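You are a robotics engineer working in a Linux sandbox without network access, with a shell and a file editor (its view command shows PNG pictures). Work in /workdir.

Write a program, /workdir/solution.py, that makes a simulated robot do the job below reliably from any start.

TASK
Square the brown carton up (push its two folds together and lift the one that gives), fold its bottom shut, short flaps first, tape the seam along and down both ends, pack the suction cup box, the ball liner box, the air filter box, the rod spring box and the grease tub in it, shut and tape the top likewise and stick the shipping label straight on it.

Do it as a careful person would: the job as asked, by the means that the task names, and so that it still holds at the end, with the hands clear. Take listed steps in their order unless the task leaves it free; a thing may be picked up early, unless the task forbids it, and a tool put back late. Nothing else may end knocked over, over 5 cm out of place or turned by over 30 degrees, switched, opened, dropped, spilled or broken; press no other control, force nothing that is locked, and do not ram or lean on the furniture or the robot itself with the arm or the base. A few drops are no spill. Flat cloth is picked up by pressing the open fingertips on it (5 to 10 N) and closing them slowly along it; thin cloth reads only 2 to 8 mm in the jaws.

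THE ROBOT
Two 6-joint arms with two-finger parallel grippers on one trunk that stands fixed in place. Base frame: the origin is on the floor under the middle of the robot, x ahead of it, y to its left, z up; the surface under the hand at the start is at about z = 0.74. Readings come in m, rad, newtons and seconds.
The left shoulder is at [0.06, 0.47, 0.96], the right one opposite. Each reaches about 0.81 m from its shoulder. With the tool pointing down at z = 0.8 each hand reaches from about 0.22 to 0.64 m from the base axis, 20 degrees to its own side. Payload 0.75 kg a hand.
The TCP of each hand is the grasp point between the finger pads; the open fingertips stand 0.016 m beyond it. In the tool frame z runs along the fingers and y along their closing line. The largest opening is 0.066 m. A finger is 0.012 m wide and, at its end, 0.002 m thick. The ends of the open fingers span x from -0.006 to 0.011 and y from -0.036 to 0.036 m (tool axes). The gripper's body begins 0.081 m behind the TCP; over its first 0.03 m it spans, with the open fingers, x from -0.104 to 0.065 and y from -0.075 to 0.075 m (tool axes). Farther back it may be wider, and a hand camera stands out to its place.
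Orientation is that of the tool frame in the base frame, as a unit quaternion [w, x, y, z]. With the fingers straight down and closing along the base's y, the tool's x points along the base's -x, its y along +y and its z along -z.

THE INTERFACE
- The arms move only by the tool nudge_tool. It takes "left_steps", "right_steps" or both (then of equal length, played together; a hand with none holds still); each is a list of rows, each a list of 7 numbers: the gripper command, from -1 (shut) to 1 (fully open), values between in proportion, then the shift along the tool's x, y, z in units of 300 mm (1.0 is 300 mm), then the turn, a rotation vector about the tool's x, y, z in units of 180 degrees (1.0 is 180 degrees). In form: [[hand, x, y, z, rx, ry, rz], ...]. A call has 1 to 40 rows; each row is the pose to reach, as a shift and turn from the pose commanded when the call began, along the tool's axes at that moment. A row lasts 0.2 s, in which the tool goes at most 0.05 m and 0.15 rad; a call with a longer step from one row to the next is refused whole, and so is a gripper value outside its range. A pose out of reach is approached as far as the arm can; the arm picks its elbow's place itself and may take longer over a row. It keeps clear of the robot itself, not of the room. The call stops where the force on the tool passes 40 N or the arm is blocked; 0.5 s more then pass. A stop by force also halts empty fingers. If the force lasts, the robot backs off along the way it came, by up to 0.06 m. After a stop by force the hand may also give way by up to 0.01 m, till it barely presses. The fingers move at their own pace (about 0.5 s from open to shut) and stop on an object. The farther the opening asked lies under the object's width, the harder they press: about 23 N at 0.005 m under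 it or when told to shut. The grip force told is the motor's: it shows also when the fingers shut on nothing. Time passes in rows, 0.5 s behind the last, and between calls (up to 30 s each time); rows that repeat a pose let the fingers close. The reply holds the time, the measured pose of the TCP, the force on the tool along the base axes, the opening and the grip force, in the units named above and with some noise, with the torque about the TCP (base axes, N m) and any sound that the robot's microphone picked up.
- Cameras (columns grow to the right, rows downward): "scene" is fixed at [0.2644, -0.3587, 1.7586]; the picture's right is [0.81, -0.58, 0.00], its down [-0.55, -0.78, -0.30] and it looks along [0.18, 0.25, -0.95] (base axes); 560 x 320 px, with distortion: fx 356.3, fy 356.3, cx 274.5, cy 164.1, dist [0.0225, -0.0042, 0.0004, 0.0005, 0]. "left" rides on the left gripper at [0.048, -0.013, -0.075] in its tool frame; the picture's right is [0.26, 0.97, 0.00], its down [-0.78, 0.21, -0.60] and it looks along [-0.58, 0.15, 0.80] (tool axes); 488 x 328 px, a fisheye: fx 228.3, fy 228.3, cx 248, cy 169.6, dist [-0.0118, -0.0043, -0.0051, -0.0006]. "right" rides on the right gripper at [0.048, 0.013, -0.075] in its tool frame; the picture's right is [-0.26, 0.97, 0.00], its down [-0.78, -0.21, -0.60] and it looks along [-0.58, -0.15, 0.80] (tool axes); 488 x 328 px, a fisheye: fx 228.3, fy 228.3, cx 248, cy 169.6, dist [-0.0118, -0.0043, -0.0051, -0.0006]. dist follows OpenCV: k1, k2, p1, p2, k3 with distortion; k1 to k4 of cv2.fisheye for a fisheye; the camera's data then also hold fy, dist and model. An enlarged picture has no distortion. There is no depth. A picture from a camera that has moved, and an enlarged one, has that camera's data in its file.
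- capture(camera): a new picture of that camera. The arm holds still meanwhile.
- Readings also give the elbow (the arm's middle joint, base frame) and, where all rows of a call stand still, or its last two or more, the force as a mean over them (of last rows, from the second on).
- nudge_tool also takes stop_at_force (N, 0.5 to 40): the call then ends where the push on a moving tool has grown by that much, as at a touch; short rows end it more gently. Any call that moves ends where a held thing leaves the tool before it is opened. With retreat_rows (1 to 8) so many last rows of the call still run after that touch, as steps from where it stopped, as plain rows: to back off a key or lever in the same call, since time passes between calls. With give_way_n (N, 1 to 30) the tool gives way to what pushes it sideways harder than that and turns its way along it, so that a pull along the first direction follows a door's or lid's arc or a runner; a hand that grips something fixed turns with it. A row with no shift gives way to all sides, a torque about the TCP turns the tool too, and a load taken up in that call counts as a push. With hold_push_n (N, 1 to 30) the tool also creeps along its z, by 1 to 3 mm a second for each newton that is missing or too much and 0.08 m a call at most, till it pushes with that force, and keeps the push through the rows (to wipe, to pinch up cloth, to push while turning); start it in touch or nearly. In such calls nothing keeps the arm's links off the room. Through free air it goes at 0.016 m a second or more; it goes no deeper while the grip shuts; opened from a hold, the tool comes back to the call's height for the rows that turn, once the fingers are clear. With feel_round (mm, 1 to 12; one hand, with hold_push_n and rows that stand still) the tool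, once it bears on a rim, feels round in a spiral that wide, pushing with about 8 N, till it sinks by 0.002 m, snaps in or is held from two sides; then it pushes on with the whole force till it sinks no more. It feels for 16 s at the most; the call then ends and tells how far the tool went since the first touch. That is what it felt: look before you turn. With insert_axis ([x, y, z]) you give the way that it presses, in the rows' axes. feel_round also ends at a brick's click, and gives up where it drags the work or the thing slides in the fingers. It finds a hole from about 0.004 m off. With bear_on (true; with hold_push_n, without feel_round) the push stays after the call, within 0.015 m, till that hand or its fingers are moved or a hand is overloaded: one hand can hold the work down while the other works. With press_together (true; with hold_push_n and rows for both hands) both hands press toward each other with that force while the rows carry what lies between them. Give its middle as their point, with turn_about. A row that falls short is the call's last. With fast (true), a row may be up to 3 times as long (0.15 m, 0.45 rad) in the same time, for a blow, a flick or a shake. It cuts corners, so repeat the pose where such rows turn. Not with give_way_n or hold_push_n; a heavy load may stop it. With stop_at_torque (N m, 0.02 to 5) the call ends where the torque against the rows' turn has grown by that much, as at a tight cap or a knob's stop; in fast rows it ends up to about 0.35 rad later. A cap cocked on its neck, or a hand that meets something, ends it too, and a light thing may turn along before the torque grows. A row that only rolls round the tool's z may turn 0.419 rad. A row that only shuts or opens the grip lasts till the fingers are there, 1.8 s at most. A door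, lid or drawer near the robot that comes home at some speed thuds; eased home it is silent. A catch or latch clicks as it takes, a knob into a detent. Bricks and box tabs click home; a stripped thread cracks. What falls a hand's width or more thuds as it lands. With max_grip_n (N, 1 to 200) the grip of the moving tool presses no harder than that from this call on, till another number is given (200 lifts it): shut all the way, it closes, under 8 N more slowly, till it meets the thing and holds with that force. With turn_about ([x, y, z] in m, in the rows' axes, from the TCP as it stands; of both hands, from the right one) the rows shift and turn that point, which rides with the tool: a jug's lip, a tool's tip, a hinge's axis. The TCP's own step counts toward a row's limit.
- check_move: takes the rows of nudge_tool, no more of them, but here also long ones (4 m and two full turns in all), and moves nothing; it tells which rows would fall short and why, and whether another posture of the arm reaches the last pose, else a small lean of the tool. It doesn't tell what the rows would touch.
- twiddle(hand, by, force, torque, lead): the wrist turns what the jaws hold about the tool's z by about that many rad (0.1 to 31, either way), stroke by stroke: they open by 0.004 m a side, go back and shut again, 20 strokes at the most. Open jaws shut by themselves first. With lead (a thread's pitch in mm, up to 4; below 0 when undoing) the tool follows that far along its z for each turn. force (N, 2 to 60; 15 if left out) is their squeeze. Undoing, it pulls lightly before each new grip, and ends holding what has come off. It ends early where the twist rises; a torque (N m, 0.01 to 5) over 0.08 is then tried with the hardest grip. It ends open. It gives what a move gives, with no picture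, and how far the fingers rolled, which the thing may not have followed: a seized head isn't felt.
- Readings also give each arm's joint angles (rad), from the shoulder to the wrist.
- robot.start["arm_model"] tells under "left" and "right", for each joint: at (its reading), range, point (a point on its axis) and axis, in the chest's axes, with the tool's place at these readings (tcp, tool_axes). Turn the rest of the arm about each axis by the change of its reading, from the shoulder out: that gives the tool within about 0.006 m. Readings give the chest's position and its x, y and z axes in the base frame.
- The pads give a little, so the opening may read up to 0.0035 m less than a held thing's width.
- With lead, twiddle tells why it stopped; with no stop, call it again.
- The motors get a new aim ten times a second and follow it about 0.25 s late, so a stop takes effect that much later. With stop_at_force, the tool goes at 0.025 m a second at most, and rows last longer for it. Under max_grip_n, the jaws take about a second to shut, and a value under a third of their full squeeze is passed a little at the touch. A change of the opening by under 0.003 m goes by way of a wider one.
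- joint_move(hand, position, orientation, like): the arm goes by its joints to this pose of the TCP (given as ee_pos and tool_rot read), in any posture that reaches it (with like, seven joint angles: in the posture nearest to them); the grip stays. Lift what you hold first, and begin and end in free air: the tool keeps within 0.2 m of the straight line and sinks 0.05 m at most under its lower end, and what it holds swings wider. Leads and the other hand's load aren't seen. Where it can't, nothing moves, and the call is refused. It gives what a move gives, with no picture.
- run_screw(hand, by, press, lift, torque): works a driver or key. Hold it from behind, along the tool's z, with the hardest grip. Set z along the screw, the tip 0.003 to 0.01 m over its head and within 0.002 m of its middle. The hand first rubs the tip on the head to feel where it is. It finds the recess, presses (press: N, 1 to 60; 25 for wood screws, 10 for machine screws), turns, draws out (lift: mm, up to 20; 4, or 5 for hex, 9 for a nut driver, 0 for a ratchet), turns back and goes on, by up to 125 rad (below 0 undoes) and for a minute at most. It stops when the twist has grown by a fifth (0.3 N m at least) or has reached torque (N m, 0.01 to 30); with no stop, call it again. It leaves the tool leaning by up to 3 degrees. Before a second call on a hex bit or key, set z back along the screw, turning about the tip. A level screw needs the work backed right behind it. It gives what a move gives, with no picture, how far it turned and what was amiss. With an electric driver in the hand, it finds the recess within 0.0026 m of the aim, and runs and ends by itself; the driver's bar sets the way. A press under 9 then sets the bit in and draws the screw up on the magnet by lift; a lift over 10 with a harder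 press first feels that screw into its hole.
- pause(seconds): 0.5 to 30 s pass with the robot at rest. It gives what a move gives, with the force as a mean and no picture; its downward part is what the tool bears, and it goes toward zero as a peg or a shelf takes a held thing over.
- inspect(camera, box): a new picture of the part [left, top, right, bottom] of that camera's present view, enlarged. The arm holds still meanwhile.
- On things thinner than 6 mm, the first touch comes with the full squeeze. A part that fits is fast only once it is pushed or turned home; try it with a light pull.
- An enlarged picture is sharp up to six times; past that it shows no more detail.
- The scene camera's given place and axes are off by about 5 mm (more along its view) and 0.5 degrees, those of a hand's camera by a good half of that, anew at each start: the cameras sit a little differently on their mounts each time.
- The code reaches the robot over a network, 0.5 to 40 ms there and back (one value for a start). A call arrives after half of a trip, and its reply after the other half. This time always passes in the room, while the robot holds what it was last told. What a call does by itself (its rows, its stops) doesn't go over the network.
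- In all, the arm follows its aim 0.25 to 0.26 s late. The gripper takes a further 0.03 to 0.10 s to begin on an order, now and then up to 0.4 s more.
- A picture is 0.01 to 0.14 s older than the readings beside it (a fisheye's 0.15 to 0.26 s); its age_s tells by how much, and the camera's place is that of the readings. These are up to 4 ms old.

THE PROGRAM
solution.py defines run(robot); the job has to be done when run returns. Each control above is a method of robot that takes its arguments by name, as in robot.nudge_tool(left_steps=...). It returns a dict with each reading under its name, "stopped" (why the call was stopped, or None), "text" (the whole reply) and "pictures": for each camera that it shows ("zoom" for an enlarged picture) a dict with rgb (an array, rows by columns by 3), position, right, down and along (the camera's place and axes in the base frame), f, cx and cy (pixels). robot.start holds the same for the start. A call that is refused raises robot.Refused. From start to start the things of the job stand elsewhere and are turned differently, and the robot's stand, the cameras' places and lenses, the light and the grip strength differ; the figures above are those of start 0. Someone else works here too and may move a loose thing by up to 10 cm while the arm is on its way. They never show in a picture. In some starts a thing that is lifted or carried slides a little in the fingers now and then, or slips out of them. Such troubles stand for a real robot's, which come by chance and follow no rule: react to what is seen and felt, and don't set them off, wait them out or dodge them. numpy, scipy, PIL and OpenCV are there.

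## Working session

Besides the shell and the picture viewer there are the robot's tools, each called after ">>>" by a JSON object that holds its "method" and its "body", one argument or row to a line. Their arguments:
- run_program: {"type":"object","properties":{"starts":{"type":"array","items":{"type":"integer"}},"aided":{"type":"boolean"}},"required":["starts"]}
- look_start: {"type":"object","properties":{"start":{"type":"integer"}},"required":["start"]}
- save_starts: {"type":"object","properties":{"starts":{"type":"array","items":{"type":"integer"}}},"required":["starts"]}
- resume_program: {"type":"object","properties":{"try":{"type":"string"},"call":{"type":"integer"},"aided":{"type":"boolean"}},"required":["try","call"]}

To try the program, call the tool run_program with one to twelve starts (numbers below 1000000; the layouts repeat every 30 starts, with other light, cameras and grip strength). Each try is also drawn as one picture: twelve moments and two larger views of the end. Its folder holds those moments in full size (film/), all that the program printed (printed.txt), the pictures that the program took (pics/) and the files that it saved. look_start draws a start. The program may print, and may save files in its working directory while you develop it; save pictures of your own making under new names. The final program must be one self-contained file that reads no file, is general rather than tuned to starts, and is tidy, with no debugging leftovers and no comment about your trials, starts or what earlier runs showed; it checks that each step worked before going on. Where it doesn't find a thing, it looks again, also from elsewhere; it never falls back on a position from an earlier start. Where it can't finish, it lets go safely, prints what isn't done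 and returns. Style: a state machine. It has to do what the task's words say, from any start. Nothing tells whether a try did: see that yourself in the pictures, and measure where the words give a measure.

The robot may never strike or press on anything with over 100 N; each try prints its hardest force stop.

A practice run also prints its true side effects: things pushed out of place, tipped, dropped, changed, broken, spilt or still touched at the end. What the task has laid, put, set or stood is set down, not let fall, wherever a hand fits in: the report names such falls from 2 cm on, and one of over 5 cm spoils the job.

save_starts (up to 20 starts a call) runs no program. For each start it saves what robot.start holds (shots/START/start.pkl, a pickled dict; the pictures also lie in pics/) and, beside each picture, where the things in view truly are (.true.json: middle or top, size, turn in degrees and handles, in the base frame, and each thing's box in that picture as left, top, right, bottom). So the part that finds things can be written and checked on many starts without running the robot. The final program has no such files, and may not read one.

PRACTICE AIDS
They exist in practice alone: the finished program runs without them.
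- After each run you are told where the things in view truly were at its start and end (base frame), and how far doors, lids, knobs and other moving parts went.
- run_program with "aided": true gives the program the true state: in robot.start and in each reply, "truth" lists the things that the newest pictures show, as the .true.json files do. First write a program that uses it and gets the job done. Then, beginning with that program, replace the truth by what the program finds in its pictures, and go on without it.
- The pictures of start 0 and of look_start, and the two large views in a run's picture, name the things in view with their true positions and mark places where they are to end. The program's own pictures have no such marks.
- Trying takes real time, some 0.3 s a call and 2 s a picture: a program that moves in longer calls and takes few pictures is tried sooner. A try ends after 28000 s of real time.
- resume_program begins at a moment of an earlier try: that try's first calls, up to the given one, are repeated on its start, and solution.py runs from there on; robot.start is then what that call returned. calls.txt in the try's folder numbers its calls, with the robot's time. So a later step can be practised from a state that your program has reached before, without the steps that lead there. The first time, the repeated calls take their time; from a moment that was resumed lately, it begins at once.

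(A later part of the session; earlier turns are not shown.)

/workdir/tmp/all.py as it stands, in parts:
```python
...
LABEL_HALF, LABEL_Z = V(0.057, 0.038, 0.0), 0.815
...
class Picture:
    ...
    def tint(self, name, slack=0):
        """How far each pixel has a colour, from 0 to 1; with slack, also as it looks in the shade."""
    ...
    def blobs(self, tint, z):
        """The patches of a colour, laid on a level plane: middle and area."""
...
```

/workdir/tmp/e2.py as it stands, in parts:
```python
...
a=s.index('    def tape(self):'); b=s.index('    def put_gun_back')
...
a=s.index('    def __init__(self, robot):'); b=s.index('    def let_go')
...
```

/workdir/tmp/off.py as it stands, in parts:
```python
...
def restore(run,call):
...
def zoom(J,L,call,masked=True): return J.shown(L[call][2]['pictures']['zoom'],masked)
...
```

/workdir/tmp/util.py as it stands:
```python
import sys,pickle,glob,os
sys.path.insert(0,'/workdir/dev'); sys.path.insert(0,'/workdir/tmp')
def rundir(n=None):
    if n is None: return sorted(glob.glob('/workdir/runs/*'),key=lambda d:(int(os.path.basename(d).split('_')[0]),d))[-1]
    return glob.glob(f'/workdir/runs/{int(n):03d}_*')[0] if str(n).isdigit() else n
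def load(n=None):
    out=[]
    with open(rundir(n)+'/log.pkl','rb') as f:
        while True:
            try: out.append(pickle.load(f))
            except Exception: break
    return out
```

```bash
cd /workdir; cat f/e_moves.py; cat f/c_things.py
```

```text
# ---------------------------------------------------------------- the hands' work, as lists of strokes

Stroke = namedtuple('Stroke', 'speed ways hold may_stop check', defaults=[False, None])
POINT = V(0, 0, TIP[2])
OUTSIDE = HALF_LENGTH + CARD / 2
TUBE_SLIDE, TUBE_REST = 0.122, 84       # how far squaring slides the carton, and the angle that it springs back to
SHORT_REST, SPREAD_REST = 68, -63       # where flaps come to rest after being bent right in or right out
SHUT_REST, GATHERED_REST = 53, -16      # where long flaps do after being shut, or being pushed back from outside
BOTTOM_UP, ON_SIDE, UPRIGHT = 0.854, 0.823, 0.81    # how high the carton is held by its ends when it rests in these ways


def stroke(speed, hold=0, **ways):
    return Stroke(speed, {hand: [way] if isinstance(way, tuple) else way for hand, way in ways.items()}, hold)


def together(speed, pairs, hold=0):
    return stroke(speed, hold, left=[pair[0] for pair in pairs], right=[pair[1] for pair in pairs])


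def home(part):
    """The same stroke, where meeting a firm stop is as good as getting to its end."""
    return part._replace(may_stop=True)


def on_flap(part, hand):
    """The same stroke, after which a hand has to have a flap between its fingers."""
    return part._replace(check=(lambda arms: arms[hand].width > 0.001, 'the fingers have missed the flap'))


def on_ends(part):
    """The same stroke, after which the carton has to be between the hands."""
    return part._replace(check=(lambda arms: norm(arms.left.tip - arms.right.tip) > 0.227, 'the carton is not between the hands'))


def on_top(part, hand, carton):
    """The same stroke, after which a hand has to rest on the shut flaps."""
    return part._replace(check=(lambda arms: -0.008 < arms[hand].tip[2] - carton.crease < 0.016, 'the flaps do not lie shut'))


def keys_of(strokes, hand):
    return [key for part in strokes for key in part.ways.get(hand, [])]


def mix(start, end, share):
    """A carton or tube part of the way from one place to another."""
    return end._replace(x=start.x + share * (end.x - start.x), y=start.y + share * (end.y - start.y),
                        yaw=start.yaw + share * wrap(end.yaw - start.yaw))


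def dragging(flat, goal, shoulders):
    """Both hands press on the flat carton and slide it."""
    def both(share, up, press=0, pull=0):
        tube, keys = mix(flat, goal, share), []
        for along, shoulder in zip((0.03, 0.3), shoulders):
            aside = 0.085 * (norm((shoulder - flat.fold - flat.along * along) * FLAT) > 0.68) * np.sign(cross(flat.along, shoulder - flat.fold)[2])
            start, end, now = (place.fold + rotz(place.yaw) @ V(along, aside, 0) for place in (flat, goal, tube))
            toward = (shoulder - start) * FLAT
            R = leaning(toward, np.interp(norm(toward), (0.5, 0.72), (5, 45)), toward)
            keys.append((*tip_at(now + UP * (0.009 + up), R, 0), pull * (end - start) / max(norm(end - start), 0.015) - press * UP))
        return keys

    return [together(0.1, [both(0, 0.08), both(0, 0.015)]), together(0.03, [both(0, -0.001), both(0, -0.001, 7)], 1),
            together(0.06, [both(share, -0.001, 7, 4) for share in np.linspace(0.25, 1, 4)], 2),
            together(0.02, [both(1, 0), both(1, 0.008)]), together(0.1, [both(1, 0.08)])]


def fold_key(flat, hand, along, up, lean=None, push=0, press=0, tip=TIP):
    """An open hand beside a fold of the flat carton, pushing toward the other fold and pressing down."""
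    toward = flat.along * (1 if hand == 'right' else -1)
    if lean is None:
        lean = 8 if hand == 'right' else 27
    return (*tip_at(flat.fold + flat.along * along + UP * up, leaning(toward, lean, toward), OPEN, tip), -push * toward - press * UP)


def beside_folds(flat, up):
    return [fold_key(flat, 'left', -0.016, up), fold_key(flat, 'right', 0.409, up)]


def squeezing(flat, floors, push, lift):
    """The left hand stops its fold on the table while the right one pushes the other in and lifts it."""
    return [fold_key(flat, 'left', -0.003, floors[0] - 0.002, push=push, press=5),
            fold_key(flat, 'right', 0.396 - 0.15 * lift, floors[1] + lift, push=push)]


def raising_walls(flat, floors=(0, 0)):
    """The right hand takes the rising fold up and well past square, so that it springs back square."""
    def slide(angle):
        return TUBE_SLIDE * (cosd(45) - cosd(np.clip(angle, 45, 105))) / (cosd(45) - cosd(105))

    def behind(angle, push):
        if angle <= 45:
            return squeezing(flat, floors, push, 0)[0]
        up = np.interp(angle, (50, 70, 90), (0.009, 0.018, 0.025))
        return fold_key(flat, 'left', slide(angle) + (up - 0.007) * cosd(angle) / sind(angle), up,
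                        np.interp(angle, (50, 70, 105), (27, 33, 58)), push)

    def corner(angle, overlap, press, push=0):
        return fold_key(flat, 'right', slide(angle) - overlap + 0.232 + 0.16 * cosd(angle), 0.004 + 0.16 * sind(angle) - press,
                        np.interp(angle, (30, 60, 100), (8, 0, -32)), push, tip=V(-0.005, 0, 0))

    def both(angle):
        push = np.interp(angle, (30, 60, 105), (13, 7, 3))
        return behind(angle, push), corner(angle, 0.003, np.interp(angle, (80, 105), (0, 0.006)), push)

    p, R, *_ = behind(105, 0)
    return [together(0.04, [both(angle) for angle in (32, 45, 52, 60, 70, 80, 90, 100, 105)], 1),
            stroke(0.06, left=[(p - flat.along * back + UP * up, R) for back, up in ((0.03, 0.015), (0.07, 0.04), (0.14, 0.08))],
                   right=[corner(angle, 0.008, 0.007) for angle in (112, 118, 122)]),
            home(stroke(0.03, 2, right=[corner(angle, 0.004, 0.007) for angle in (128, 135)])),
            stroke(0.04, right=[corner(angle, 0, -0.002) for angle in range(124, 79, -11)]),
            stroke(0.08, right=corner(80, -0.02, -0.052))]


def opened(flat):
    return Tube(*(flat.fold + flat.along * TUBE_SLIDE)[:2].tolist(), flat.yaw, TUBE_REST)


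def tipping(start, end, top, tilts):
    """Both hands squeeze the carton by its ends and carry it, by way of a height, while the left one tips it away from the robot.

    start and end each give the middle of the line between the hands and that line's yaw.
    """
    def both(share, z, tilt, gap=-0.004):
        yaw = start[1] + share * wrap(end[1] - start[1])
        t, centre, keys = heading(yaw), (start[0] + share * (end[0] - start[0])) * FLAT + UP * z, []
        right = heading(min(yaw, 78 + yaw / 4)), 0.15 * tilt - 12, np.interp(z, (UPRIGHT, ON_SIDE), (33, 27)), 0
        for sign, axis, turn, cone, opening in ((-1, t, tilt, 30, OPEN), (1, *right)):
            side = rot(axis, turn) @ UP
            R = frame(sign * axis * cosd(cone) - side * sind(cone), -side)
            keys.append((*tip_at(centre - sign * t * (OUTSIDE + gap), R, opening, POINT), sign * t * 8 * (gap < 0)))
        return keys

    low, high, (first, last) = start[0][2], end[0][2], tilts
    carry = [both(share, np.interp(share, (0.15, 0.45, 0.8, 1), (min(top, low + 0.04), top, top, high + 0.015)),
                  np.interp(share, (0.15, 1), tilts)) for share in np.linspace(0.15, 1, 7)]
    return [together(0.1, [both(0, low + 0.08, first, 0.035), both(0, low, first, 0.025)]),
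            on_ends(together(0.03, [both(0, low, first, 0), both(0, low, first)], 1)),
            together(0.08, carry), on_ends(together(0.03, [both(1, high, last)], 1)),
            together(0.04, [both(1, high, last, 0), both(1, high, last, 0.025)]), together(0.1, [both(1, high + 0.08, last * 2 / 3, 0.04)])]


def held_at(carton, height):
    return carton.centre + UP * height, carton.yaw


def standing(tube, goal):
    """The tube is tipped up, so that its bottom flaps point upward."""
    return tipping((tube.middle, tube.yaw + 180), held_at(goal, TABLE + FLAT_HALF[1]), 0.91, (-45, 45))


def folding_short(carton):
    """Both short flaps are pushed in at once, as far as they go."""
    def both(angle, gap=0.0, up=0.0):
        keys = []
        for side, leans, aside in (('near', (35, 30, 28), 0.12), ('far', (22, 15, 12), 0.22)):
            out = carton.hinge(side)[1]
            z = -(UP + out * math.tan(math.radians(np.interp(angle, (0, 90, 135), leans))) - carton.across * aside)
            reach = np.interp(angle, (0, 90, 140), (0.06, 0.055, 0.06))
            point = carton.on_flap(side, angle, reach, 0.004 + gap) + carton.across * 0.015 + UP * up
            keys.append(tip_at(point, frame(z, -carton.across), 0))
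        return keys

    start = min(carton.near, carton.far)
    return [together(0.1, [both(start, 0.02, 0.05), both(start, 0.02)]),
            together(0.05, [both(angle) for angle in np.linspace(start, 115, 9)]), home(together(0.05, [both(130), both(145)], 2)),
            together(0.05, [both(angle) for angle in (110, 85, 60)]), together(0.1, [both(45, 0.02, 0.05)])]


def pulling(carton, goal):
    """The right hand pinches the right long flap and slides the carton by it."""
    def pinch(share, reach, opening):
        place = mix(carton, goal, share)
        return tip_at(place.on_flap('right', carton.right, reach), leaning(place.across, carton.right, place.along), opening)

    return [stroke(0.08, right=[pinch(0, 0.12, 0.05), pinch(0, 0.046, 0.05)]), on_flap(stroke(0.1, 4, right=pinch(0, 0.046, 0)), 'right'),
            stroke(0.07, 2, right=[pinch(share, 0.048, 0) for share in np.linspace(0, 1, 7)]),
            stroke(0.1, 2, right=pinch(1, 0.048, 0.04)), stroke(0.1, right=pinch(1, 0.125, 0.04))]


def flap_pinch(carton, side, angle, opening, back=0.0, press=0.0):
    """The left hand at the near end of a long flap."""
    hinge, out, _ = carton.hinge(side)
    turn = rot(cross(out, UP), angle)
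    return tip_at(hinge - UP * press + turn @ (carton.along * (0.089 + back) + UP * (0.05 + 0.3 * back * cosd(angle))),
                  turn @ leaning(carton.along, 66, carton.along), opening)


def flap_press(carton, across, up, opening):
    """The right hand's fingertips on the long flaps."""
    return tip_at(carton.at(-0.03, across, CARD / 2 + up), leaning(carton.along, 0, carton.along), opening)


def folding_left(carton):
    """The right hand holds the short flaps down and the left one pinches the left flap; it folds it; the right hand takes it over."""
    def pinch(angle, opening=0.0, back=0.0, press=0.0):
        return flap_pinch(carton, 'left', angle, opening, back, press)

    t, start = carton.along, carton.left
    R = rot(t, -20) @ leaning(-t, 28, -carton.across)
    wedge = tip_at(carton.at(0.055, 0.008, -0.012), R, OPEN, TIP + LEFT * math.copysign(0.034, R[:, 1] @ t))
    out = [(wedge[0] + unit(UP * 0.88 - t * 0.47) * away, R) for away in (0.035, 0.12)]
    return ([stroke(0.08, left=[raised(pinch(start, 0.052, 0.076), 0.02), pinch(start, 0.052, 0.056)],
                    right=[raised(wedge, 0.14), raised(wedge, 0.05)]),
             stroke(0.04, 1, left=pinch(start, 0.052), right=wedge), on_flap(stroke(0.1, 4, left=pinch(start)), 'left')],
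            [stroke(0.04, 1, left=[pinch(angle, press=0.004) for angle in np.linspace(start, 52, 7)])],
            [stroke(0.04, left=pinch(55, press=0.004), right=out[0]), stroke(0.12, right=out[1]),
             stroke(0.1, 1, left=[pinch(angle, press=0.004) for angle in (60, 66, 72)], right=flap_press(carton, 0.028, 0.09, 0)),
             stroke(0.12, right=flap_press(carton, 0.028, 0.03, 0)), stroke(0.03, 1, right=flap_press(carton, 0.028, 0.009, 0)),
             stroke(0.1, 2, left=pinch(72, 0.012)), home(stroke(0.05, left=pinch(72, 0.012, 0.047))),
             on_top(stroke(0.03, 1, right=flap_press(carton, 0.028, -0.012, 0)), 'right', carton),
             home(stroke(0.12, left=[raised(pinch(60, 0.012, 0.05), 0.01), pinch(40, 0.04, 0.07)]))])


def folding_right(carton, held):
    """The left hand pinches the right flap; it folds it; the right hand leaves the left flap, where it was held, to take both."""
    def pinch(angle, opening=0.0, back=0.0, press=0.0):
        return flap_pinch(carton, 'right', angle, opening, back, press)

    start, landing = carton.right, ((0.02, 0.048), (0.016, 0.03), (0.004, 0.018), (0, 0.008))
    return ([stroke(0.1, left=pinch(start, 0.052, 0.066)), stroke(0.05, 1, left=pinch(start, 0.052)),
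             on_flap(stroke(0.1, 4, left=pinch(start)), 'left')],
            [stroke(0.04, 1, left=[pinch(angle, press=0.004) for angle in np.linspace(start, 72, 9)])],
            [stroke(0.05, right=[raised(held, 0.024), flap_press(carton, 0.042, 0.05, 0)]),
             stroke(0.1, 2, right=flap_press(carton, 0.042, 0.05, OPEN)),
             stroke(0.04, 1, right=[flap_press(carton, across, up, OPEN) for across, up in landing]),
             stroke(0.1, 2, left=pinch(72, 0.012)), home(stroke(0.05, left=pinch(72, 0.012, 0.05))),
             on_top(stroke(0.03, 1, right=flap_press(carton, 0, -0.018, OPEN)), 'right', carton),
             home(stroke(0.12, left=raised(pinch(60, 0.012, 0.09), 0.05)))])


def pressing(carton, across, depth, opening):
    """The right hand comes down on flaps that stand half shut."""
    return [stroke(0.1, 1, right=[flap_press(carton, across, up, opening) for up in (0.1, 0.06)]),
            on_top(stroke(0.035, 1, right=flap_press(carton, across, -depth, opening)), 'right', carton)]


def straddling(carton, lean):
    """The left hand presses both long flaps down at the near end."""
    key = tip_at(carton.at(0.07, 0, CARD / 2), leaning(carton.along, lean, carton.along), OPEN)
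    return [stroke(0.1, 1, left=[(key[0] + carton.along * 0.04 + UP * 0.07, *key[1:]), raised(key, 0.018)]),
            on_top(stroke(0.03, 1, left=raised(key, -0.022)), 'left', carton)]


def carrying(keys, carton, goal):
    """Both hands, at these keys on the carton, slide it to a goal."""
    def moved(share):
        place = mix(carton, goal, share)
        turn = rotz(place.yaw - carton.yaw)
        return [(place.centre + turn @ (p - carton.centre), turn @ R) for p, R in keys]

    return [together(0.025, [moved(0.5), moved(1)], 2)]


def steadying(carton, lean):
    """The left hand presses on the left flap, out of the gun's way."""
    toward = carton.across * cosd(40) + carton.along * sind(40)
    key = tip_at(carton.at(0, 0.05, CARD / 2), leaning(toward, lean, toward), 0)
    return [stroke(0.1, left=[raised(key, 0.08), raised(key, 0.02)]), stroke(0.03, 1, left=raised(key, -0.025))]


class Seat(namedtuple('Seat', 'droop along across')):
    """How the gun sits in the right hand: it swings about the pads till its handle bears on the hand."""

    def tool(self, p, R):
        """The tool's pose for a pose of the gun."""
        return p + R @ V(self.along, 0.035, self.across), R @ frame(V(sind(self.droop), 0, -cosd(self.droop)), AHEAD)

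    def gun(self, p, R):
        offset, turn = self.tool(np.zeros(3), np.eye(3))
        return p - R @ turn.T @ offset, R @ turn.T


PICKED, DROOPED = Seat(10, -0.1875, -0.0035), Seat(48, -0.195, -0.004)


def fit_seat(picture, tool):
    """The gun's seat in a hand that has this pose, or None."""
    def score(x):
        p, R = Seat(*x).gun(*tool)
        return picture.support(*roll_lines(p, R, picture.eye), 1.5).mean() + gun_match(picture, p, R, GUN_LOOKS[2:])

    starts = itertools.product(range(12, 67, 2), (-0.203, -0.195, -0.187, -0.179), (-0.009, -0.003, 0.003))
    best = climb(score, max(starts, key=score), V(0.5, 0.001, 0.001))
    return Seat(*best.tolist()) if score(best) > 0.6 else None


def gun_arc(gun, angle, turn):
    """The hand on the handle, when the gun is tipped up on its head by an angle."""
    p, R = PICKED.tool(*gun)
    head = (gun[0] + gun[1] @ V(0.0105, 0.034, 0)) * FLAT + UP * (TABLE + 0.003)
    return head + rot(gun[1][:, 1], angle) @ (p - head), rotz(turn) @ R


def gun_upright(point, travel, lean):
    """The pose of the gun with its roller on a point and its handle leaning the way that it travels."""
    u, v = -travel * sind(lean) - UP * cosd(lean), -travel * cosd(lean) + UP * sind(lean)
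    return point, np.column_stack([u, v, cross(u, v)])


def taping(carton, seat, tilt):
    """The roller's way: up the far end, with the gun at this tilt, and onto the top; along the rest of it, down the near end and off."""
    def roller(speed, *places):
        return stroke(speed, 1, right=[(*seat.tool(*gun_upright(carton.at(along, 0, CARD / 2 + up), t, lean)), 0, push * way)
                                       for along, up, lean, push, way in places])

    t, wall, top = carton.along, OUTSIDE + ROLLER_RADIUS, ROLLER_RADIUS - 0.008
    steep, low = (82, -0.054) if carton.crease == Carton.ON_FLAPS else (72, -0.042)
    return ([roller(0.1, (-0.153, 0.05, 14, 0, t), (-0.153, 0.015, 14, 0, t), (-0.15, low, tilt, 0, t)),
             roller(0.03, (0.002 - wall, low, tilt, 0, t), (0.01 - wall, low, tilt, 8, t)),
             roller(0.012, (0.01 - wall, -0.03, tilt + 1, 8, t), (0.01 - wall, -0.002, tilt + 6, 8, t)),
             roller(0.02, (0.006 - wall, 0.012, tilt + 8, 1, t), (0.006 - OUTSIDE, 0.018, 14, 0, t), (0.01 - OUTSIDE, top, 14, 6, -UP)),
             roller(0.02, (-0.04, top, 16, 6, -UP))],
            [roller(0.025, (0.04, top, 28, 6, -UP), (0.095, top, 38, 6, -UP), (OUTSIDE + 0.001, top, 43, 5, -UP)),
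             roller(0.04, (OUTSIDE + 0.012, top, 50, 0, t), (OUTSIDE + 0.04, 0.004, 66, 0, t), (OUTSIDE + 0.038, -0.005, steep, 0, t)),
             roller(0.03, (wall - 0.018, -0.005, steep, 2, -t)), roller(0.012, (wall - 0.018, low - 0.002, steep, 2, -t)),
             roller(0.05, (wall + 0.008, low, steep, 0, t), (OUTSIDE + 0.035, 0, 70, 0, t), (OUTSIDE + 0.04, 0.06, 55, 0, t)),
             roller(0.1, (0, 0.12, 25, 0, t))])


def eyeing(hand, point, toward, height):
    """A hand's camera looks down at a point from one side."""
    return [stroke(0.1, 2, **{hand: tip_at(point + (unit(toward) * 0.9 + UP) * height, leaning(toward, 22, toward), OPEN)})]


def spreading(carton, stretch):
    """Both long flaps are bent right out, to let the hand into the carton; the left hand leans more by stretch."""
    def both(angle, reach=0.055, gap=0.0):
        t, m, lean = carton.along, carton.across, np.interp(-angle, (0, 90), (25, 20))
        return [tip_at(carton.on_flap(side, angle, reach, -0.005 - gap) + t * 0.06, R, 0)
                for side, R in (('left', leaning(m + 1.2 * t, lean + stretch, t)), ('right', leaning(-m, lean, -m)))]

    start = min(carton.left, carton.right, 0)
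    return [together(0.08, [both(start, 0.125, 0.01), both(start, 0.1, 0.022), both(start, gap=0.022)]),
            together(0.045, [both(angle) for angle in np.linspace(start, -110, 8)]), home(together(0.045, [both(-122), both(-135)], 2)),
            together(0.05, [both(angle) for angle in (-110, -85, -60, -40)]),
            together(0.1, [[raised(key, 0.08) for key in both(-40)]])]


def gathering(carton):
    """Both long flaps are pushed back past upright."""
    def both(angle, reach=None):
        t, m = carton.along, carton.across
        reach = reach or np.interp(angle, (-80, -50, 0), (0.08, 0.065, 0.055))
        return [tip_at(carton.on_flap('left', angle, reach, 0.004) + t * 0.085,
                       leaning(0.35 * m + t, np.interp(angle, (-50, 30), (66, 55)), t), 0),
                tip_at(carton.on_flap('right', angle, reach, 0.004) + t * 0.065,
                       leaning(-m, np.interp(angle, (-60, 0), (28, 22)), -m), OPEN)]

    return [together(0.08, [[raised(key, 0.1) for key in both(-85, 0.105)], both(-85, 0.105)]),
            together(0.045, [both(angle) for angle in range(-80, 26, 15)], 2), together(0.05, [both(0), both(-30)]),
            together(0.1, [[raised(key, 0.08) for key in both(-45, 0.07)]])]


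Grasp = namedtuple('Grasp', 'turn lean roll')


def good_key(box, grasp):
    """The hand round the upper part of a good, closing across its width."""
    R = box.axes @ rotz(grasp.turn) @ rot(AHEAD, grasp.roll) @ rot(LEFT, grasp.lean) @ np.diag([-1., 1., -1.])
    return box.centre + UP * (box.half[2] - 0.002 - 0.008 * (1 - cosd(grasp.lean))), R


def label_key(point, ahead, swing, opening):
    """The left hand with its fingers one over the other, pointing a little below level and swung about their closing line."""
    return tip_at(point, frame(ahead * cosd(26) - UP * sind(26), cross(ahead, UP)) @ rot(LEFT, swing), opening)


def peeling(label, swing):
    """The left hand pinches the label's free end and draws it off the feeder."""
    def key(along, up, opening):
        return label_key(label.centre + label.axes[:, 0] * (along - LABEL_HALF[0]) + UP * up, label.axes[:, 0], swing, opening)

    return [stroke(0.12, left=[key(-0.06, 0.09, 0.03), key(-0.04, 0.005, 0.03)]), stroke(0.04, 1, left=key(0.012, 0, 0.03)),
            stroke(0.1, 4, left=key(0.012, 0, 0)), stroke(0.035, left=[key(-0.04, 0.01, 0), key(-0.11, 0.04, 0)]),
            stroke(0.08, left=key(-0.11, 0.15, 0))]


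def dabbing(point, along, lean):
    """The right hand presses on a point of the label and leaves it again."""
    key = tip_at(point, leaning(-along, lean, along), 0.04)
    return [stroke(0.08, right=[raised(key, 0.05), raised(key, 0.012)]), stroke(0.03, 2, right=raised(key, -0.011)),
            stroke(0.06, right=raised(key, 0.05))]


def labelling(carton, swing, lean=12):
    """The left hand lays the label on the left flap; it lets go while the right one holds the label down."""
    def hold(along, up, opening=0):
        return label_key(carton.at(along - 0.009, LABEL_HALF[1], up), -carton.along, swing, opening)

    far, middle = (dabbing(carton.at(along, LABEL_HALF[1]), carton.along, lean) for along in (-0.042, -0.008))
    return ([stroke(0.08, left=[hold(0.024, 0.12), hold(0.024, 0.075)]),
             stroke(0.03, 1, left=[hold(0.026, 0.058), hold(0.037, 0.035), hold(0.043, 0.013)])],
            [*far, *middle[:2], stroke(0.1, 2, left=hold(0.043, 0.015, 0.008)), stroke(0.03, left=hold(0.08, 0.026, 0.008)),
             stroke(0.1, left=hold(0.14, 0.14, 0.008)), middle[2]])


# ---------------------------------------------------------------- the things of the job

HALF_LENGTH, HALF_WIDTH, CARD, FLAP = 0.1165, 0.0812, 0.004, 0.08
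SIDES = ('near', 'far', 'left', 'right')
FLAT_HALF = V(0.1955, 0.132, 0.005)
LABEL_HALF, LABEL_Z = V(0.057, 0.038, 0.0), 0.815
FEEDER = block((-0.04, 0.088), (-0.062, 0.062), (TABLE - LABEL_Z, 0))     # in the label's frame
BOARD_SLOPE = 40

# size and slot are in mm; a slot is x, y and turn in the carton, and the tool's two leans there
Good = namedtuple('Good', 'name tint size slot')
GOODS = [Good('suction cup box', 'teal', (55, 55, 40), (-72, 3, 0, 22, 0)),
         Good('ball liner box', 'green', (60, 40, 30), (60, -27, 180, 18, 10)),
         Good('air filter box', 'blue', (62, 42, 40), (-3, 29, 0, -6, 10)),
         Good('rod spring box', 'red', (62, 40, 28), (71, 26, 180, 20, -10)),
         Good('grease tub', 'yellow', (51, 51, 38), (-8, -28, 0, -20, -10))]
TUB = GOODS[-1]


def drum(centre, radius, low, high, taper=1.0):
    """Points round both ends of an upright cylinder or cone."""
    ring = radius * np.array([heading(angle) for angle in range(0, 360, 12)])
    return np.vstack([V(*centre, low) + taper * ring, V(*centre, high) + ring])


def good_box(good, x, y, yaw, floor=TABLE):
    return Box(V(x, y, floor + good.size[2] / 2000), rotz(yaw), V(*good.size) / 2000)


def good_shape(good, box):
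    if good == TUB:
        return drum(box.centre[:2], box.half[0], box.centre[2] - box.half[2], box.centre[2] + box.half[2], 0.86)
    return corners(box)


# The tape gun's frame: from the middle of the roller, x from the handle to the head, z along the roller.
ROLL, ROLL_RADIUS, ROLLER_RADIUS, GUN_Z = V(-0.1075, 0.061, 0), 0.055, 0.0123, 0.7725
HANDLE = block((-0.2955, -0.1665), (0.0232, 0.0448), (-0.02, 0.0145))
GUN_BOXES = [HANDLE, block((-0.034, 0.013), (-0.013, 0.028), (-0.03, 0.025)), block((-0.19, -0.02), (0.0, 0.07), (-0.0325, -0.025)),
             *(Box(ROLL, rotz(angle), V(0.053, 0.022, 0.028)) for angle in range(0, 180, 45))]
GUN_LOOKS = [('red', drum(ROLL[:2], 0.0365, 0.0255, 0.026)), ('dark', drum((0, 0), ROLLER_RADIUS, 0.012, 0.024)),
             ('red', corners(Box(HANDLE.centre, HANDLE.axes, HANDLE.half - V(0.001, 0.001, 0.004)))),
             ('tape', drum(ROLL[:2], ROLL_RADIUS, -0.024, 0.0245))]


class Carton(namedtuple('Carton', 'x y yaw skew near far left right crease')):
    """The standing carton. yaw points to its near end; the upper flaps' angles count inward from upright.

    crease is the height of the long flaps' creases: it stands on its lower flaps or on its taped bottom.
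    """
    ON_FLAPS, ON_BOTTOM = 0.922, 0.846

    @property
    def centre(self):
        return V(self.x, self.y, 0)

    @property
    def along(self):
        return heading(self.yaw)

    @property
    def across(self):
        return heading(self.yaw - 90)

    def at(self, along=0.0, across=0.0, up=0.0):
        """A point toward the near end, toward the left side and above the long creases."""
        return self.centre + self.along * along + self.across * across + UP * (self.crease + up)

    def hinge(self, side):
        """The middle of a side's upper crease, the side's outward direction and its half length."""
        ends = heading(self.yaw - 90 + self.skew)
        sign = 1 if side in ('near', 'left') else -1
        if side in ('near', 'far'):
            return self.at(sign * HALF_LENGTH, up=-CARD), sign * cross(UP, ends), HALF_WIDTH
        return self.at() + sign * HALF_WIDTH * ends, sign * self.across, HALF_LENGTH

    def on_flap(self, side, angle, reach, gap=0.0):
        """A point off a flap's middle plane, on its outer side, when the flap stands at this angle."""
        hinge, out, _ = self.hinge(side)
        return hinge + (UP * cosd(angle) - out * sind(angle)) * reach + (out * cosd(angle) + UP * sind(angle)) * gap

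    def flap(self, side):
        angle, (hinge, out, half) = getattr(self, side), self.hinge(side)
        return Box(self.on_flap(side, angle, FLAP / 2), frame(self.on_flap(side, angle, 1) - hinge, cross(UP, out)),
                   V(half - 0.003, CARD / 2, FLAP / 2))

    def wall(self, side):
        hinge, out, half = self.hinge(side)
        height = hinge[2] - TABLE
        return Box(hinge - UP * height / 2, frame(UP, cross(UP, out)), V(half + 0.001, CARD / 2, height / 2))

    def boxes(self):
        return [self.flap(side) for side in SIDES] + [self.wall(side) for side in SIDES]

    def bulk(self):
        """The same with the inside filled."""
        height = self.crease - TABLE
        return self.boxes() + [Box(self.at(up=-height / 2), rotz(self.yaw), V(HALF_LENGTH, HALF_WIDTH, height / 2))]


class Tube(namedtuple('Tube', 'x y yaw angle')):
    """The carton lying on a long side. (x, y) is its left fold, yaw points to the right one, angle is how far it is open."""

    @property
    def fold(self):
        return V(self.x, self.y, TABLE)

    @property
    def along(self):
        return heading(self.yaw)

    @property
    def middle(self):
        return self.fold + self.along * (CARD / 2 + HALF_LENGTH + HALF_WIDTH * cosd(self.angle)) + UP * (
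            CARD / 2 + HALF_WIDTH * sind(self.angle))

    def boxes(self):
        rise, depth = self.along * cosd(self.angle) + UP * sind(self.angle), cross(UP, self.along)
        return [Box(self.middle + sign * away, frame(run, depth), V(reach, CARD / 2, half))
                for away, run, reach, half in ((rise * HALF_WIDTH, self.along, 0.132, HALF_LENGTH),
                                               (self.along * HALF_LENGTH, rise, 0.128, HALF_WIDTH)) for sign in (1, -1)]
```

```bash
cd /workdir; cat > tmp/k1.py <<'E'
import sys; sys.path.insert(0,'/workdir/tmp')
from off import *
ims=[]
for run,call in (('073_start27',4),('073_start43',5)):
    J,L=restore(run,call)
    for k in range(1,call+1):
        if L[k] and L[k][2].get('pictures',{}).get('zoom'): last=k
    P=zoom(J,L,last)
    print(run,last,[(np.round(m,3),round(a/(4*LABEL_HALF[0]*LABEL_HALF[1]),2)) for m,a in P.blobs('white',LABEL_Z)])
    ims.append(np.hstack([P.data['rgb'][...,::-1],cv2.cvtColor((P.tint('white')*255).astype(np.uint8),cv2.COLOR_GRAY2BGR)]))
cv2.imwrite('tmp/a.png',np.vstack(ims)); print(ims[0].shape)
E
python3 tmp/k1.py
```

```text
073_start27 4 [(array([0.4  , 0.348]), np.float64(0.01)), (array([0.593, 0.485]), np.float64(0.4)), (array([0.39 , 0.163]), np.float64(0.01)), (array([0.399, 0.155]), np.float64(0.01)), (array([0.624, 0.369]), np.float64(3.07)), (array([0.589, 0.131]), np.float64(1.18)), (array([0.588, 0.311]), np.float64(9.24)), (array([ 0.696, -0.046]), np.float64(0.04)), (array([0.928, 0.197]), np.float64(0.3))]
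073_start43 5 [(array([ 0.934, -0.724]), np.float64(1.4)), (array([ 0.495, -0.5  ]), np.float64(0.17)), (array([ 0.613, -0.511]), np.float64(0.09)), (array([-0.198,  0.022]), np.float64(0.15)), (array([0.887, 0.02 ]), np.float64(106.58))]
(318, 1120, 3)
```

View /workdir/tmp/a.png

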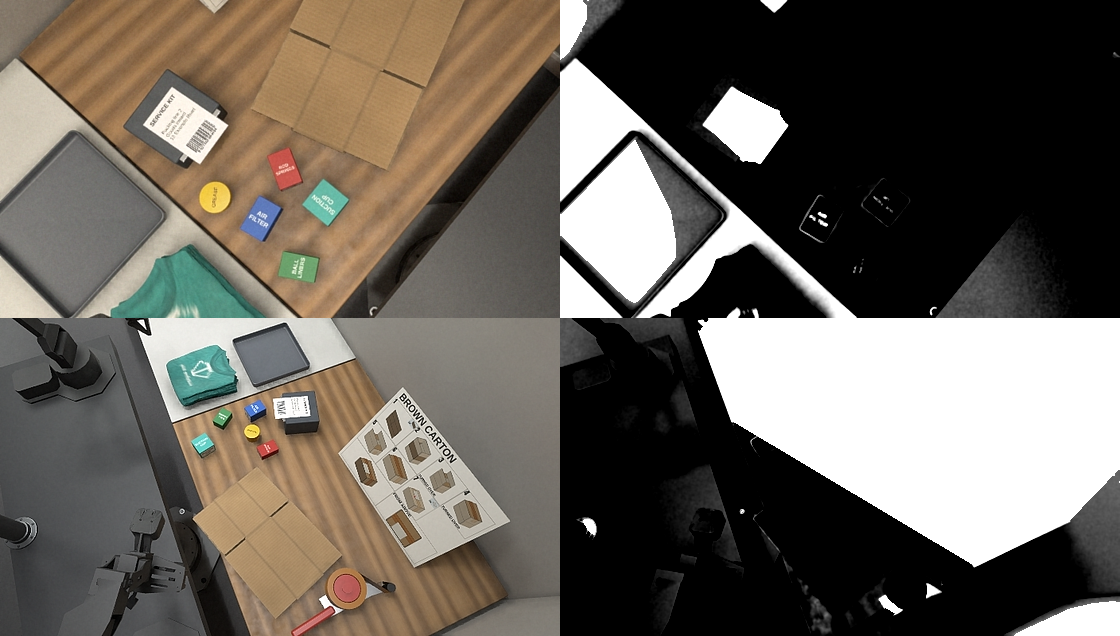

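```bash
cd /workdir; d=runs/073_start18; grep -v "^TRUE" $d/out.txt | awk '/== .* make_room/{p=1} p' | cut -c1-190 | grep -v " SEE goods\| s [LR] " | head -120
```

```text
== 108 make_room t=127 cpu=12
  112 SEE tape gun (550 -487 772) yaw 16.0 q 0.00 cpu 0.2
  113 SEE flat carton (469 8) yaw -87.0 angle 2 ERR~ 1.0 true fb0 lb0 q 0.59 cpu 0.2
== 113 slide_flat t=132 cpu=13
  116 m L (470 -23 767) lag(-0 -1 3) F(1 -1 2) w0 | R (486 -293 767) lag(2 -1 3) F(1 0 2) w0 
  117 m L (470 -22 751) lag(-0 -1 3) F(-0 0 8) w0 | R (487 -293 754) lag(2 -2 6) F(-3 -2 21) w0 
  118 m L (453 -7 751) lag(-3 0 3) F(5 -6 4) w0 | R (473 -278 754) lag(3 -2 6) F(7 -2 6) w0 >> C(409 -99 823)93
  119 m L (453 -6 752) lag(-3 1 -5) F(2 -4 -3) w0 | R (471 -278 756) lag(1 -2 -1) F(5 3 -4) w0 
  120 m L (452 -8 825) lag(-3 -1 -4) F(0 0 -4) w0 | R (469 -277 826) lag(-0 -1 -3) F(1 -0 -3) w0 
== 120 make_room t=145 cpu=13
  123 SEE tape gun (550 -487 772) yaw 16.0 q 0.00 cpu 0.1
  125 SEE flat carton (452 23) yaw -86.4 angle 2 ERR~ 0.6 true fb0 lb0 bb0 q 0.60 cpu 0.3
== 125 slide_flat t=149 cpu=15
== 125 square_up t=149 cpu=15
  129 m L (453 39 772) lag(2 1 2) F(1 -0 2) w66 | R (478 -385 773) lag(0 0 3) F(1 1 2) w66 
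  130 m L (452 39 758) lag(0 1 0) F(-2 3 2) w66 
  131 m L (452 38 743) lag(0 -1 4) F(-4 4 3) w66 
  132 m L (453 37 743) lag(1 -1 8) F(-6 4 7) w66 
  133 m L (451 39 743) lag(-0 0 -0) F(4 -4 -3) w66 
  134 m R (478 -385 760) lag(-0 0 2) F(1 0 2) w66 
  135 m R (477 -385 743) lag(-1 0 4) F(-2 -0 9) w66 
  136 m R (478 -385 743) lag(-1 0 8) F(-5 -1 18) w66 
  137 m R (478 -386 743) lag(-0 -0 -0) F(5 1 -2) w66 
  138 m L (452 38 743) lag(0 -0 3) F(-0 1 3) w66 
  139 m L (457 33 743) lag(4 7 2) F(-6 16 9) w66 | R (476 -371 745) lag(-1 2 2) F(-2 -9 0) w66 >> C(406 -93 824)93
  140 m L (457 32 743) lag(5 6 2) F(-3 20 10) w66 | R (477 -370 773) lag(0 -2 0) F(3 -18 -2) w66 >> C(406 -88 832)94
  141 m L (457 32 742) lag(5 6 2) F(-2 20 9) w66 | R (477 -365 809) lag(0 -2 1) F(0 -17 -1) w66 >> C(406 -80 841)94
  142 m L (457 30 743) lag(5 5 2) F(0 22 9) w66 | R (477 -372 773) lag(0 -3 0) F(-1 -22 2) w66 >> C(407 -89 832)94
  143 m L (458 30 743) lag(5 4 2) F(-3 24 10) w66 | R (477 -366 809) lag(1 -3 2) F(0 -22 0) w66 >> C(407 -81 842)94
  144 m L (458 29 743) lag(5 3 3) F(1 24 10) w66 | R (477 -373 773) lag(-0 -4 0) F(-2 -25 3) w66 >> C(407 -90 832)94
  STOP stopped in row 4 (right hand): the arm was blocked (hand on something outside); the commanded pose is now the 
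  145 m L (458 29 744) lag(0 0 0) F(-2 1 -1) w66 | R (480 -370 784) lag(0 0 0) F(2 1 3) w66 >> C(408 -97 823)94
square_up: stopped in row 4 (right hand): the arm was blocked (hand on something outside); the commanded pose is now the measured one
  146 m L (461 26 751) lag(3 -3 7) F(5 -4 -4) w66 
  147 m L (458 45 851) lag(1 -2 11) F(-0 -1 -3) w66 
  149 m R (479 -371 783) lag(-1 -0 -1) F(0 -1 -1) w66 
  150 m R (480 -375 886) lag(0 1 3) F(-1 0 -3) w66 >> TEAL(437 405 771)-89/0
== 152 make_room t=195 cpu=15
  155 SEE tape gun (550 -487 772) yaw 16.0 q 0.00 cpu 0.2
  158 SEE flat carton (450 26) yaw -85.5 angle 2 ERR~ 0.5 true fb0 lb0 bb0 q 0.61 cpu 0.3
== 158 slide_flat t=200 cpu=17
== 158 square_up t=200 cpu=17
  162 m L (450 42 773) lag(1 -0 3) F(1 -0 2) w66 | R (482 -382 772) lag(-0 -1 2) F(1 1 2) w66 
  163 m L (450 42 760) lag(1 0 2) F(-1 -0 2) w66 
  164 m L (449 42 743) lag(-0 -0 4) F(-6 6 5) w66 
  165 m L (450 41 743) lag(1 -1 8) F(-12 11 12) w65 
  166 m L (450 41 743) lag(1 -1 12) F(-13 15 17) w65 
  167 m L (451 42 743) lag(2 -0 -1) F(6 -4 -4) w66 
  168 m R (482 -382 758) lag(-1 -0 0) F(0 1 3) w66 
  169 m R (481 -382 743) lag(-1 -1 4) F(-3 -1 10) w66 
  170 m R (481 -382 742) lag(-1 -1 7) F(-6 -2 16) w66 
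  171 m R (481 -382 742) lag(-1 -1 -1) F(1 1 -1) w66 
  172 m L (450 42 743) lag(1 0 2) F(1 1 7) w66 
  173 m L (455 35 742) lag(5 6 2) F(-9 20 12) w66 | R (479 -369 743) lag(-2 -0 1) F(-3 -10 1) w66 >> C(407 -91 824)94
  174 m L (456 33 743) lag(6 4 2) F(-0 18 9) w66 | R (482 -368 774) lag(1 -3 1) F(3 -17 -1) w66 >> C(408 -86 832)94
  175 m L (456 33 743) lag(6 4 2) F(-1 18 9) w66 | R (481 -363 809) lag(0 -4 1) F(1 -16 -1) w66 >> C(407 -78 841)94
  176 m L (456 32 743) lag(6 4 2) F(-2 23 10) w66 | R (482 -369 773) lag(1 -5 1) F(4 -20 2) w66 >> C(408 -87 832)94
  177 m L (456 32 743) lag(6 3 2) F(-0 22 9) w66 | R (480 -364 809) lag(0 -5 1) F(1 -21 -0) w66 >> C(407 -79 841)94
  178 m L (456 31 743) lag(6 2 2) F(2 23 10) w66 | R (481 -370 773) lag(0 -5 1) F(-0 -25 2) w66 >> C(408 -88 832)94
  STOP stopped in row 4 (right hand): the arm was blocked (hand on something outside); the commanded pose is now the 
  179 m L (456 31 744) lag(0 -0 0) F(-2 2 2) w66 | R (484 -368 784) lag(-0 0 0) F(1 -1 2) w66 >> C(409 -95 823)94
square_up: stopped in row 4 (right hand): the arm was blocked (hand on something outside); the commanded pose is now the measured one
  180 m L (457 30 748) lag(1 -1 5) F(2 -3 -3) w66 
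  181 m L (456 46 849) lag(2 -3 10) F(0 -0 -2) w66 
  183 m R (483 -369 783) lag(-1 -1 -1) F(-1 0 -3) w66 
  184 m R (485 -372 887) lag(1 1 4) F(0 1 -3) w66 >> TEAL(437 405 771)-89/0
== 186 make_room t=246 cpu=17
  189 SEE tape gun (550 -487 772) yaw 15.9 q 0.00 cpu 0.2
  192 SEE flat carton (450 28) yaw -84.8 angle 2 ERR~ 1.2 true fb0 lb0 q 0.61 cpu 0.3
== 192 slide_flat t=252 cpu=19
  195 m L (453 -3 767) lag(1 -1 3) F(2 -0 1) w0 | R (477 -272 766) lag(1 -1 2) F(1 -1 3) w0 
  196 m L (452 -3 750) lag(0 -1 2) F(-2 1 8) w0 | R (478 -272 754) lag(1 -1 6) F(-2 -1 20) w0 
  197 m L (450 -19 750) lag(-2 -2 2) F(-5 9 7) w0 | R (481 -287 755) lag(4 -1 7) F(5 5 8) w0 >> C(408 -111 823)96
  198 m L (450 -18 754) lag(-3 -1 -3) F(1 -3 -3) w0 | R (478 -288 756) lag(1 -2 -1) F(4 2 -3) w0 
  199 m L (450 -20 826) lag(-3 -3 -3) F(-1 -1 -3) w0 | R (477 -288 828) lag(1 -2 -1) F(-1 -0 -3) w0 
== 199 make_room t=265 cpu=19
  202 SEE tape gun (550 -487 772) yaw 16.0 ERR (8 6) 1.0 tilt 0 q 0.00 cpu 0.1
  204 SEE flat carton (446 12) yaw -83.6 angle 2 ERR~ 1.4 true fb0 lb0 q 0.59 cpu 0.3
== 204 slide_flat t=269 cpu=21
== 204 square_up t=269 cpu=21
  208 m L (447 27 772) lag(2 -0 2) F(1 -1 2) w66 | R (491 -395 772) lag(-1 -1 2) F(1 0 2) w66 
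  209 m L (446 28 759) lag(1 0 1) F(-0 1 3) w66 
  210 m L (445 28 743) lag(1 0 4) F(-5 7 6) w66 
  211 m L (447 27 742) lag(2 -0 7) F(-9 10 10) w66 
  212 m L (447 27 743) lag(2 -1 -1) F(4 -4 -3) w66 
  213 m R (491 -395 758) lag(-1 -1 0) F(0 0 2) w66 
  214 m R (490 -395 742) lag(-2 -1 3) F(-5 0 11) w65 
  215 m R (490 -395 742) lag(-2 -1 7) F(-9 -2 18) w65 
  216 m R (490 -395 742) lag(-2 -0 -1) F(0 0 -1) w66 
  217 m L (447 28 743) lag(2 -0 2) F(2 -2 1) w66 
  218 m L (451 22 743) lag(5 7 2) F(-9 20 11) w66 | R (489 -381 743) lag(-2 1 1) F(1 -10 -1) w66 >> C(406 -106 823)96
  219 m L (452 19 743) lag(5 4 3) F(-3 20 10) w66 | R (489 -382 772) lag(-1 -4 -0) F(4 -17 -3) w66 >> C(406 -102 832)96
  220 m L (452 19 743) lag(5 4 2) F(-4 21 10) w66 | R (490 -376 809) lag(0 -4 2) F(1 -16 -1) w66 >> C(406 -94 842)96
  221 m L (452 18 743) lag(6 3 2) F(-2 21 11) w66 | R (490 -382 774) lag(0 -5 1) F(2 -22 3) w66 >> C(407 -103 832)96
  222 m L (452 18 743) lag(6 3 2) F(-2 21 10) w66 | R (490 -377 809) lag(1 -5 2) F(0 -21 0) w66 >> C(406 -94 842)96
  223 m L (452 17 743) lag(6 2 2) F(-0 23 10) w66 | R (490 -383 774) lag(0 -6 1) F(4 -23 3) w66 >> C(407 -103 832)96
  STOP stopped in row 4 (right hand): the arm was blocked (hand on something outside); the commanded pose is now the 
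  224 m L (451 17 744) lag(-0 -0 -0) F(-0 2 0) w66 | R (493 -381 782) lag(-0 1 0) F(1 1 2) w66 >> C(408 -111 823)96
square_up: stopped in row 4 (right hand): the arm was blocked (hand on something outside); the commanded pose is now the measured one
  225 m L (454 15 749) lag(2 -1 5) F(3 -1 -3) w66 
  226 m L (451 32 849) lag(2 -3 10) F(-0 0 -3) w66 
  228 m R (492 -381 781) lag(-1 0 -1) F(0 1 -4) w66 
  229 m R (494 -386 884) lag(0 1 2) F(0 -1 -3) w66 >> TEAL(435 412 750)-91/0
Not done: the job stopped at "square_up", at the carton's bottom with 0 goods packed.
== 231 end t=315 cpu=21
```

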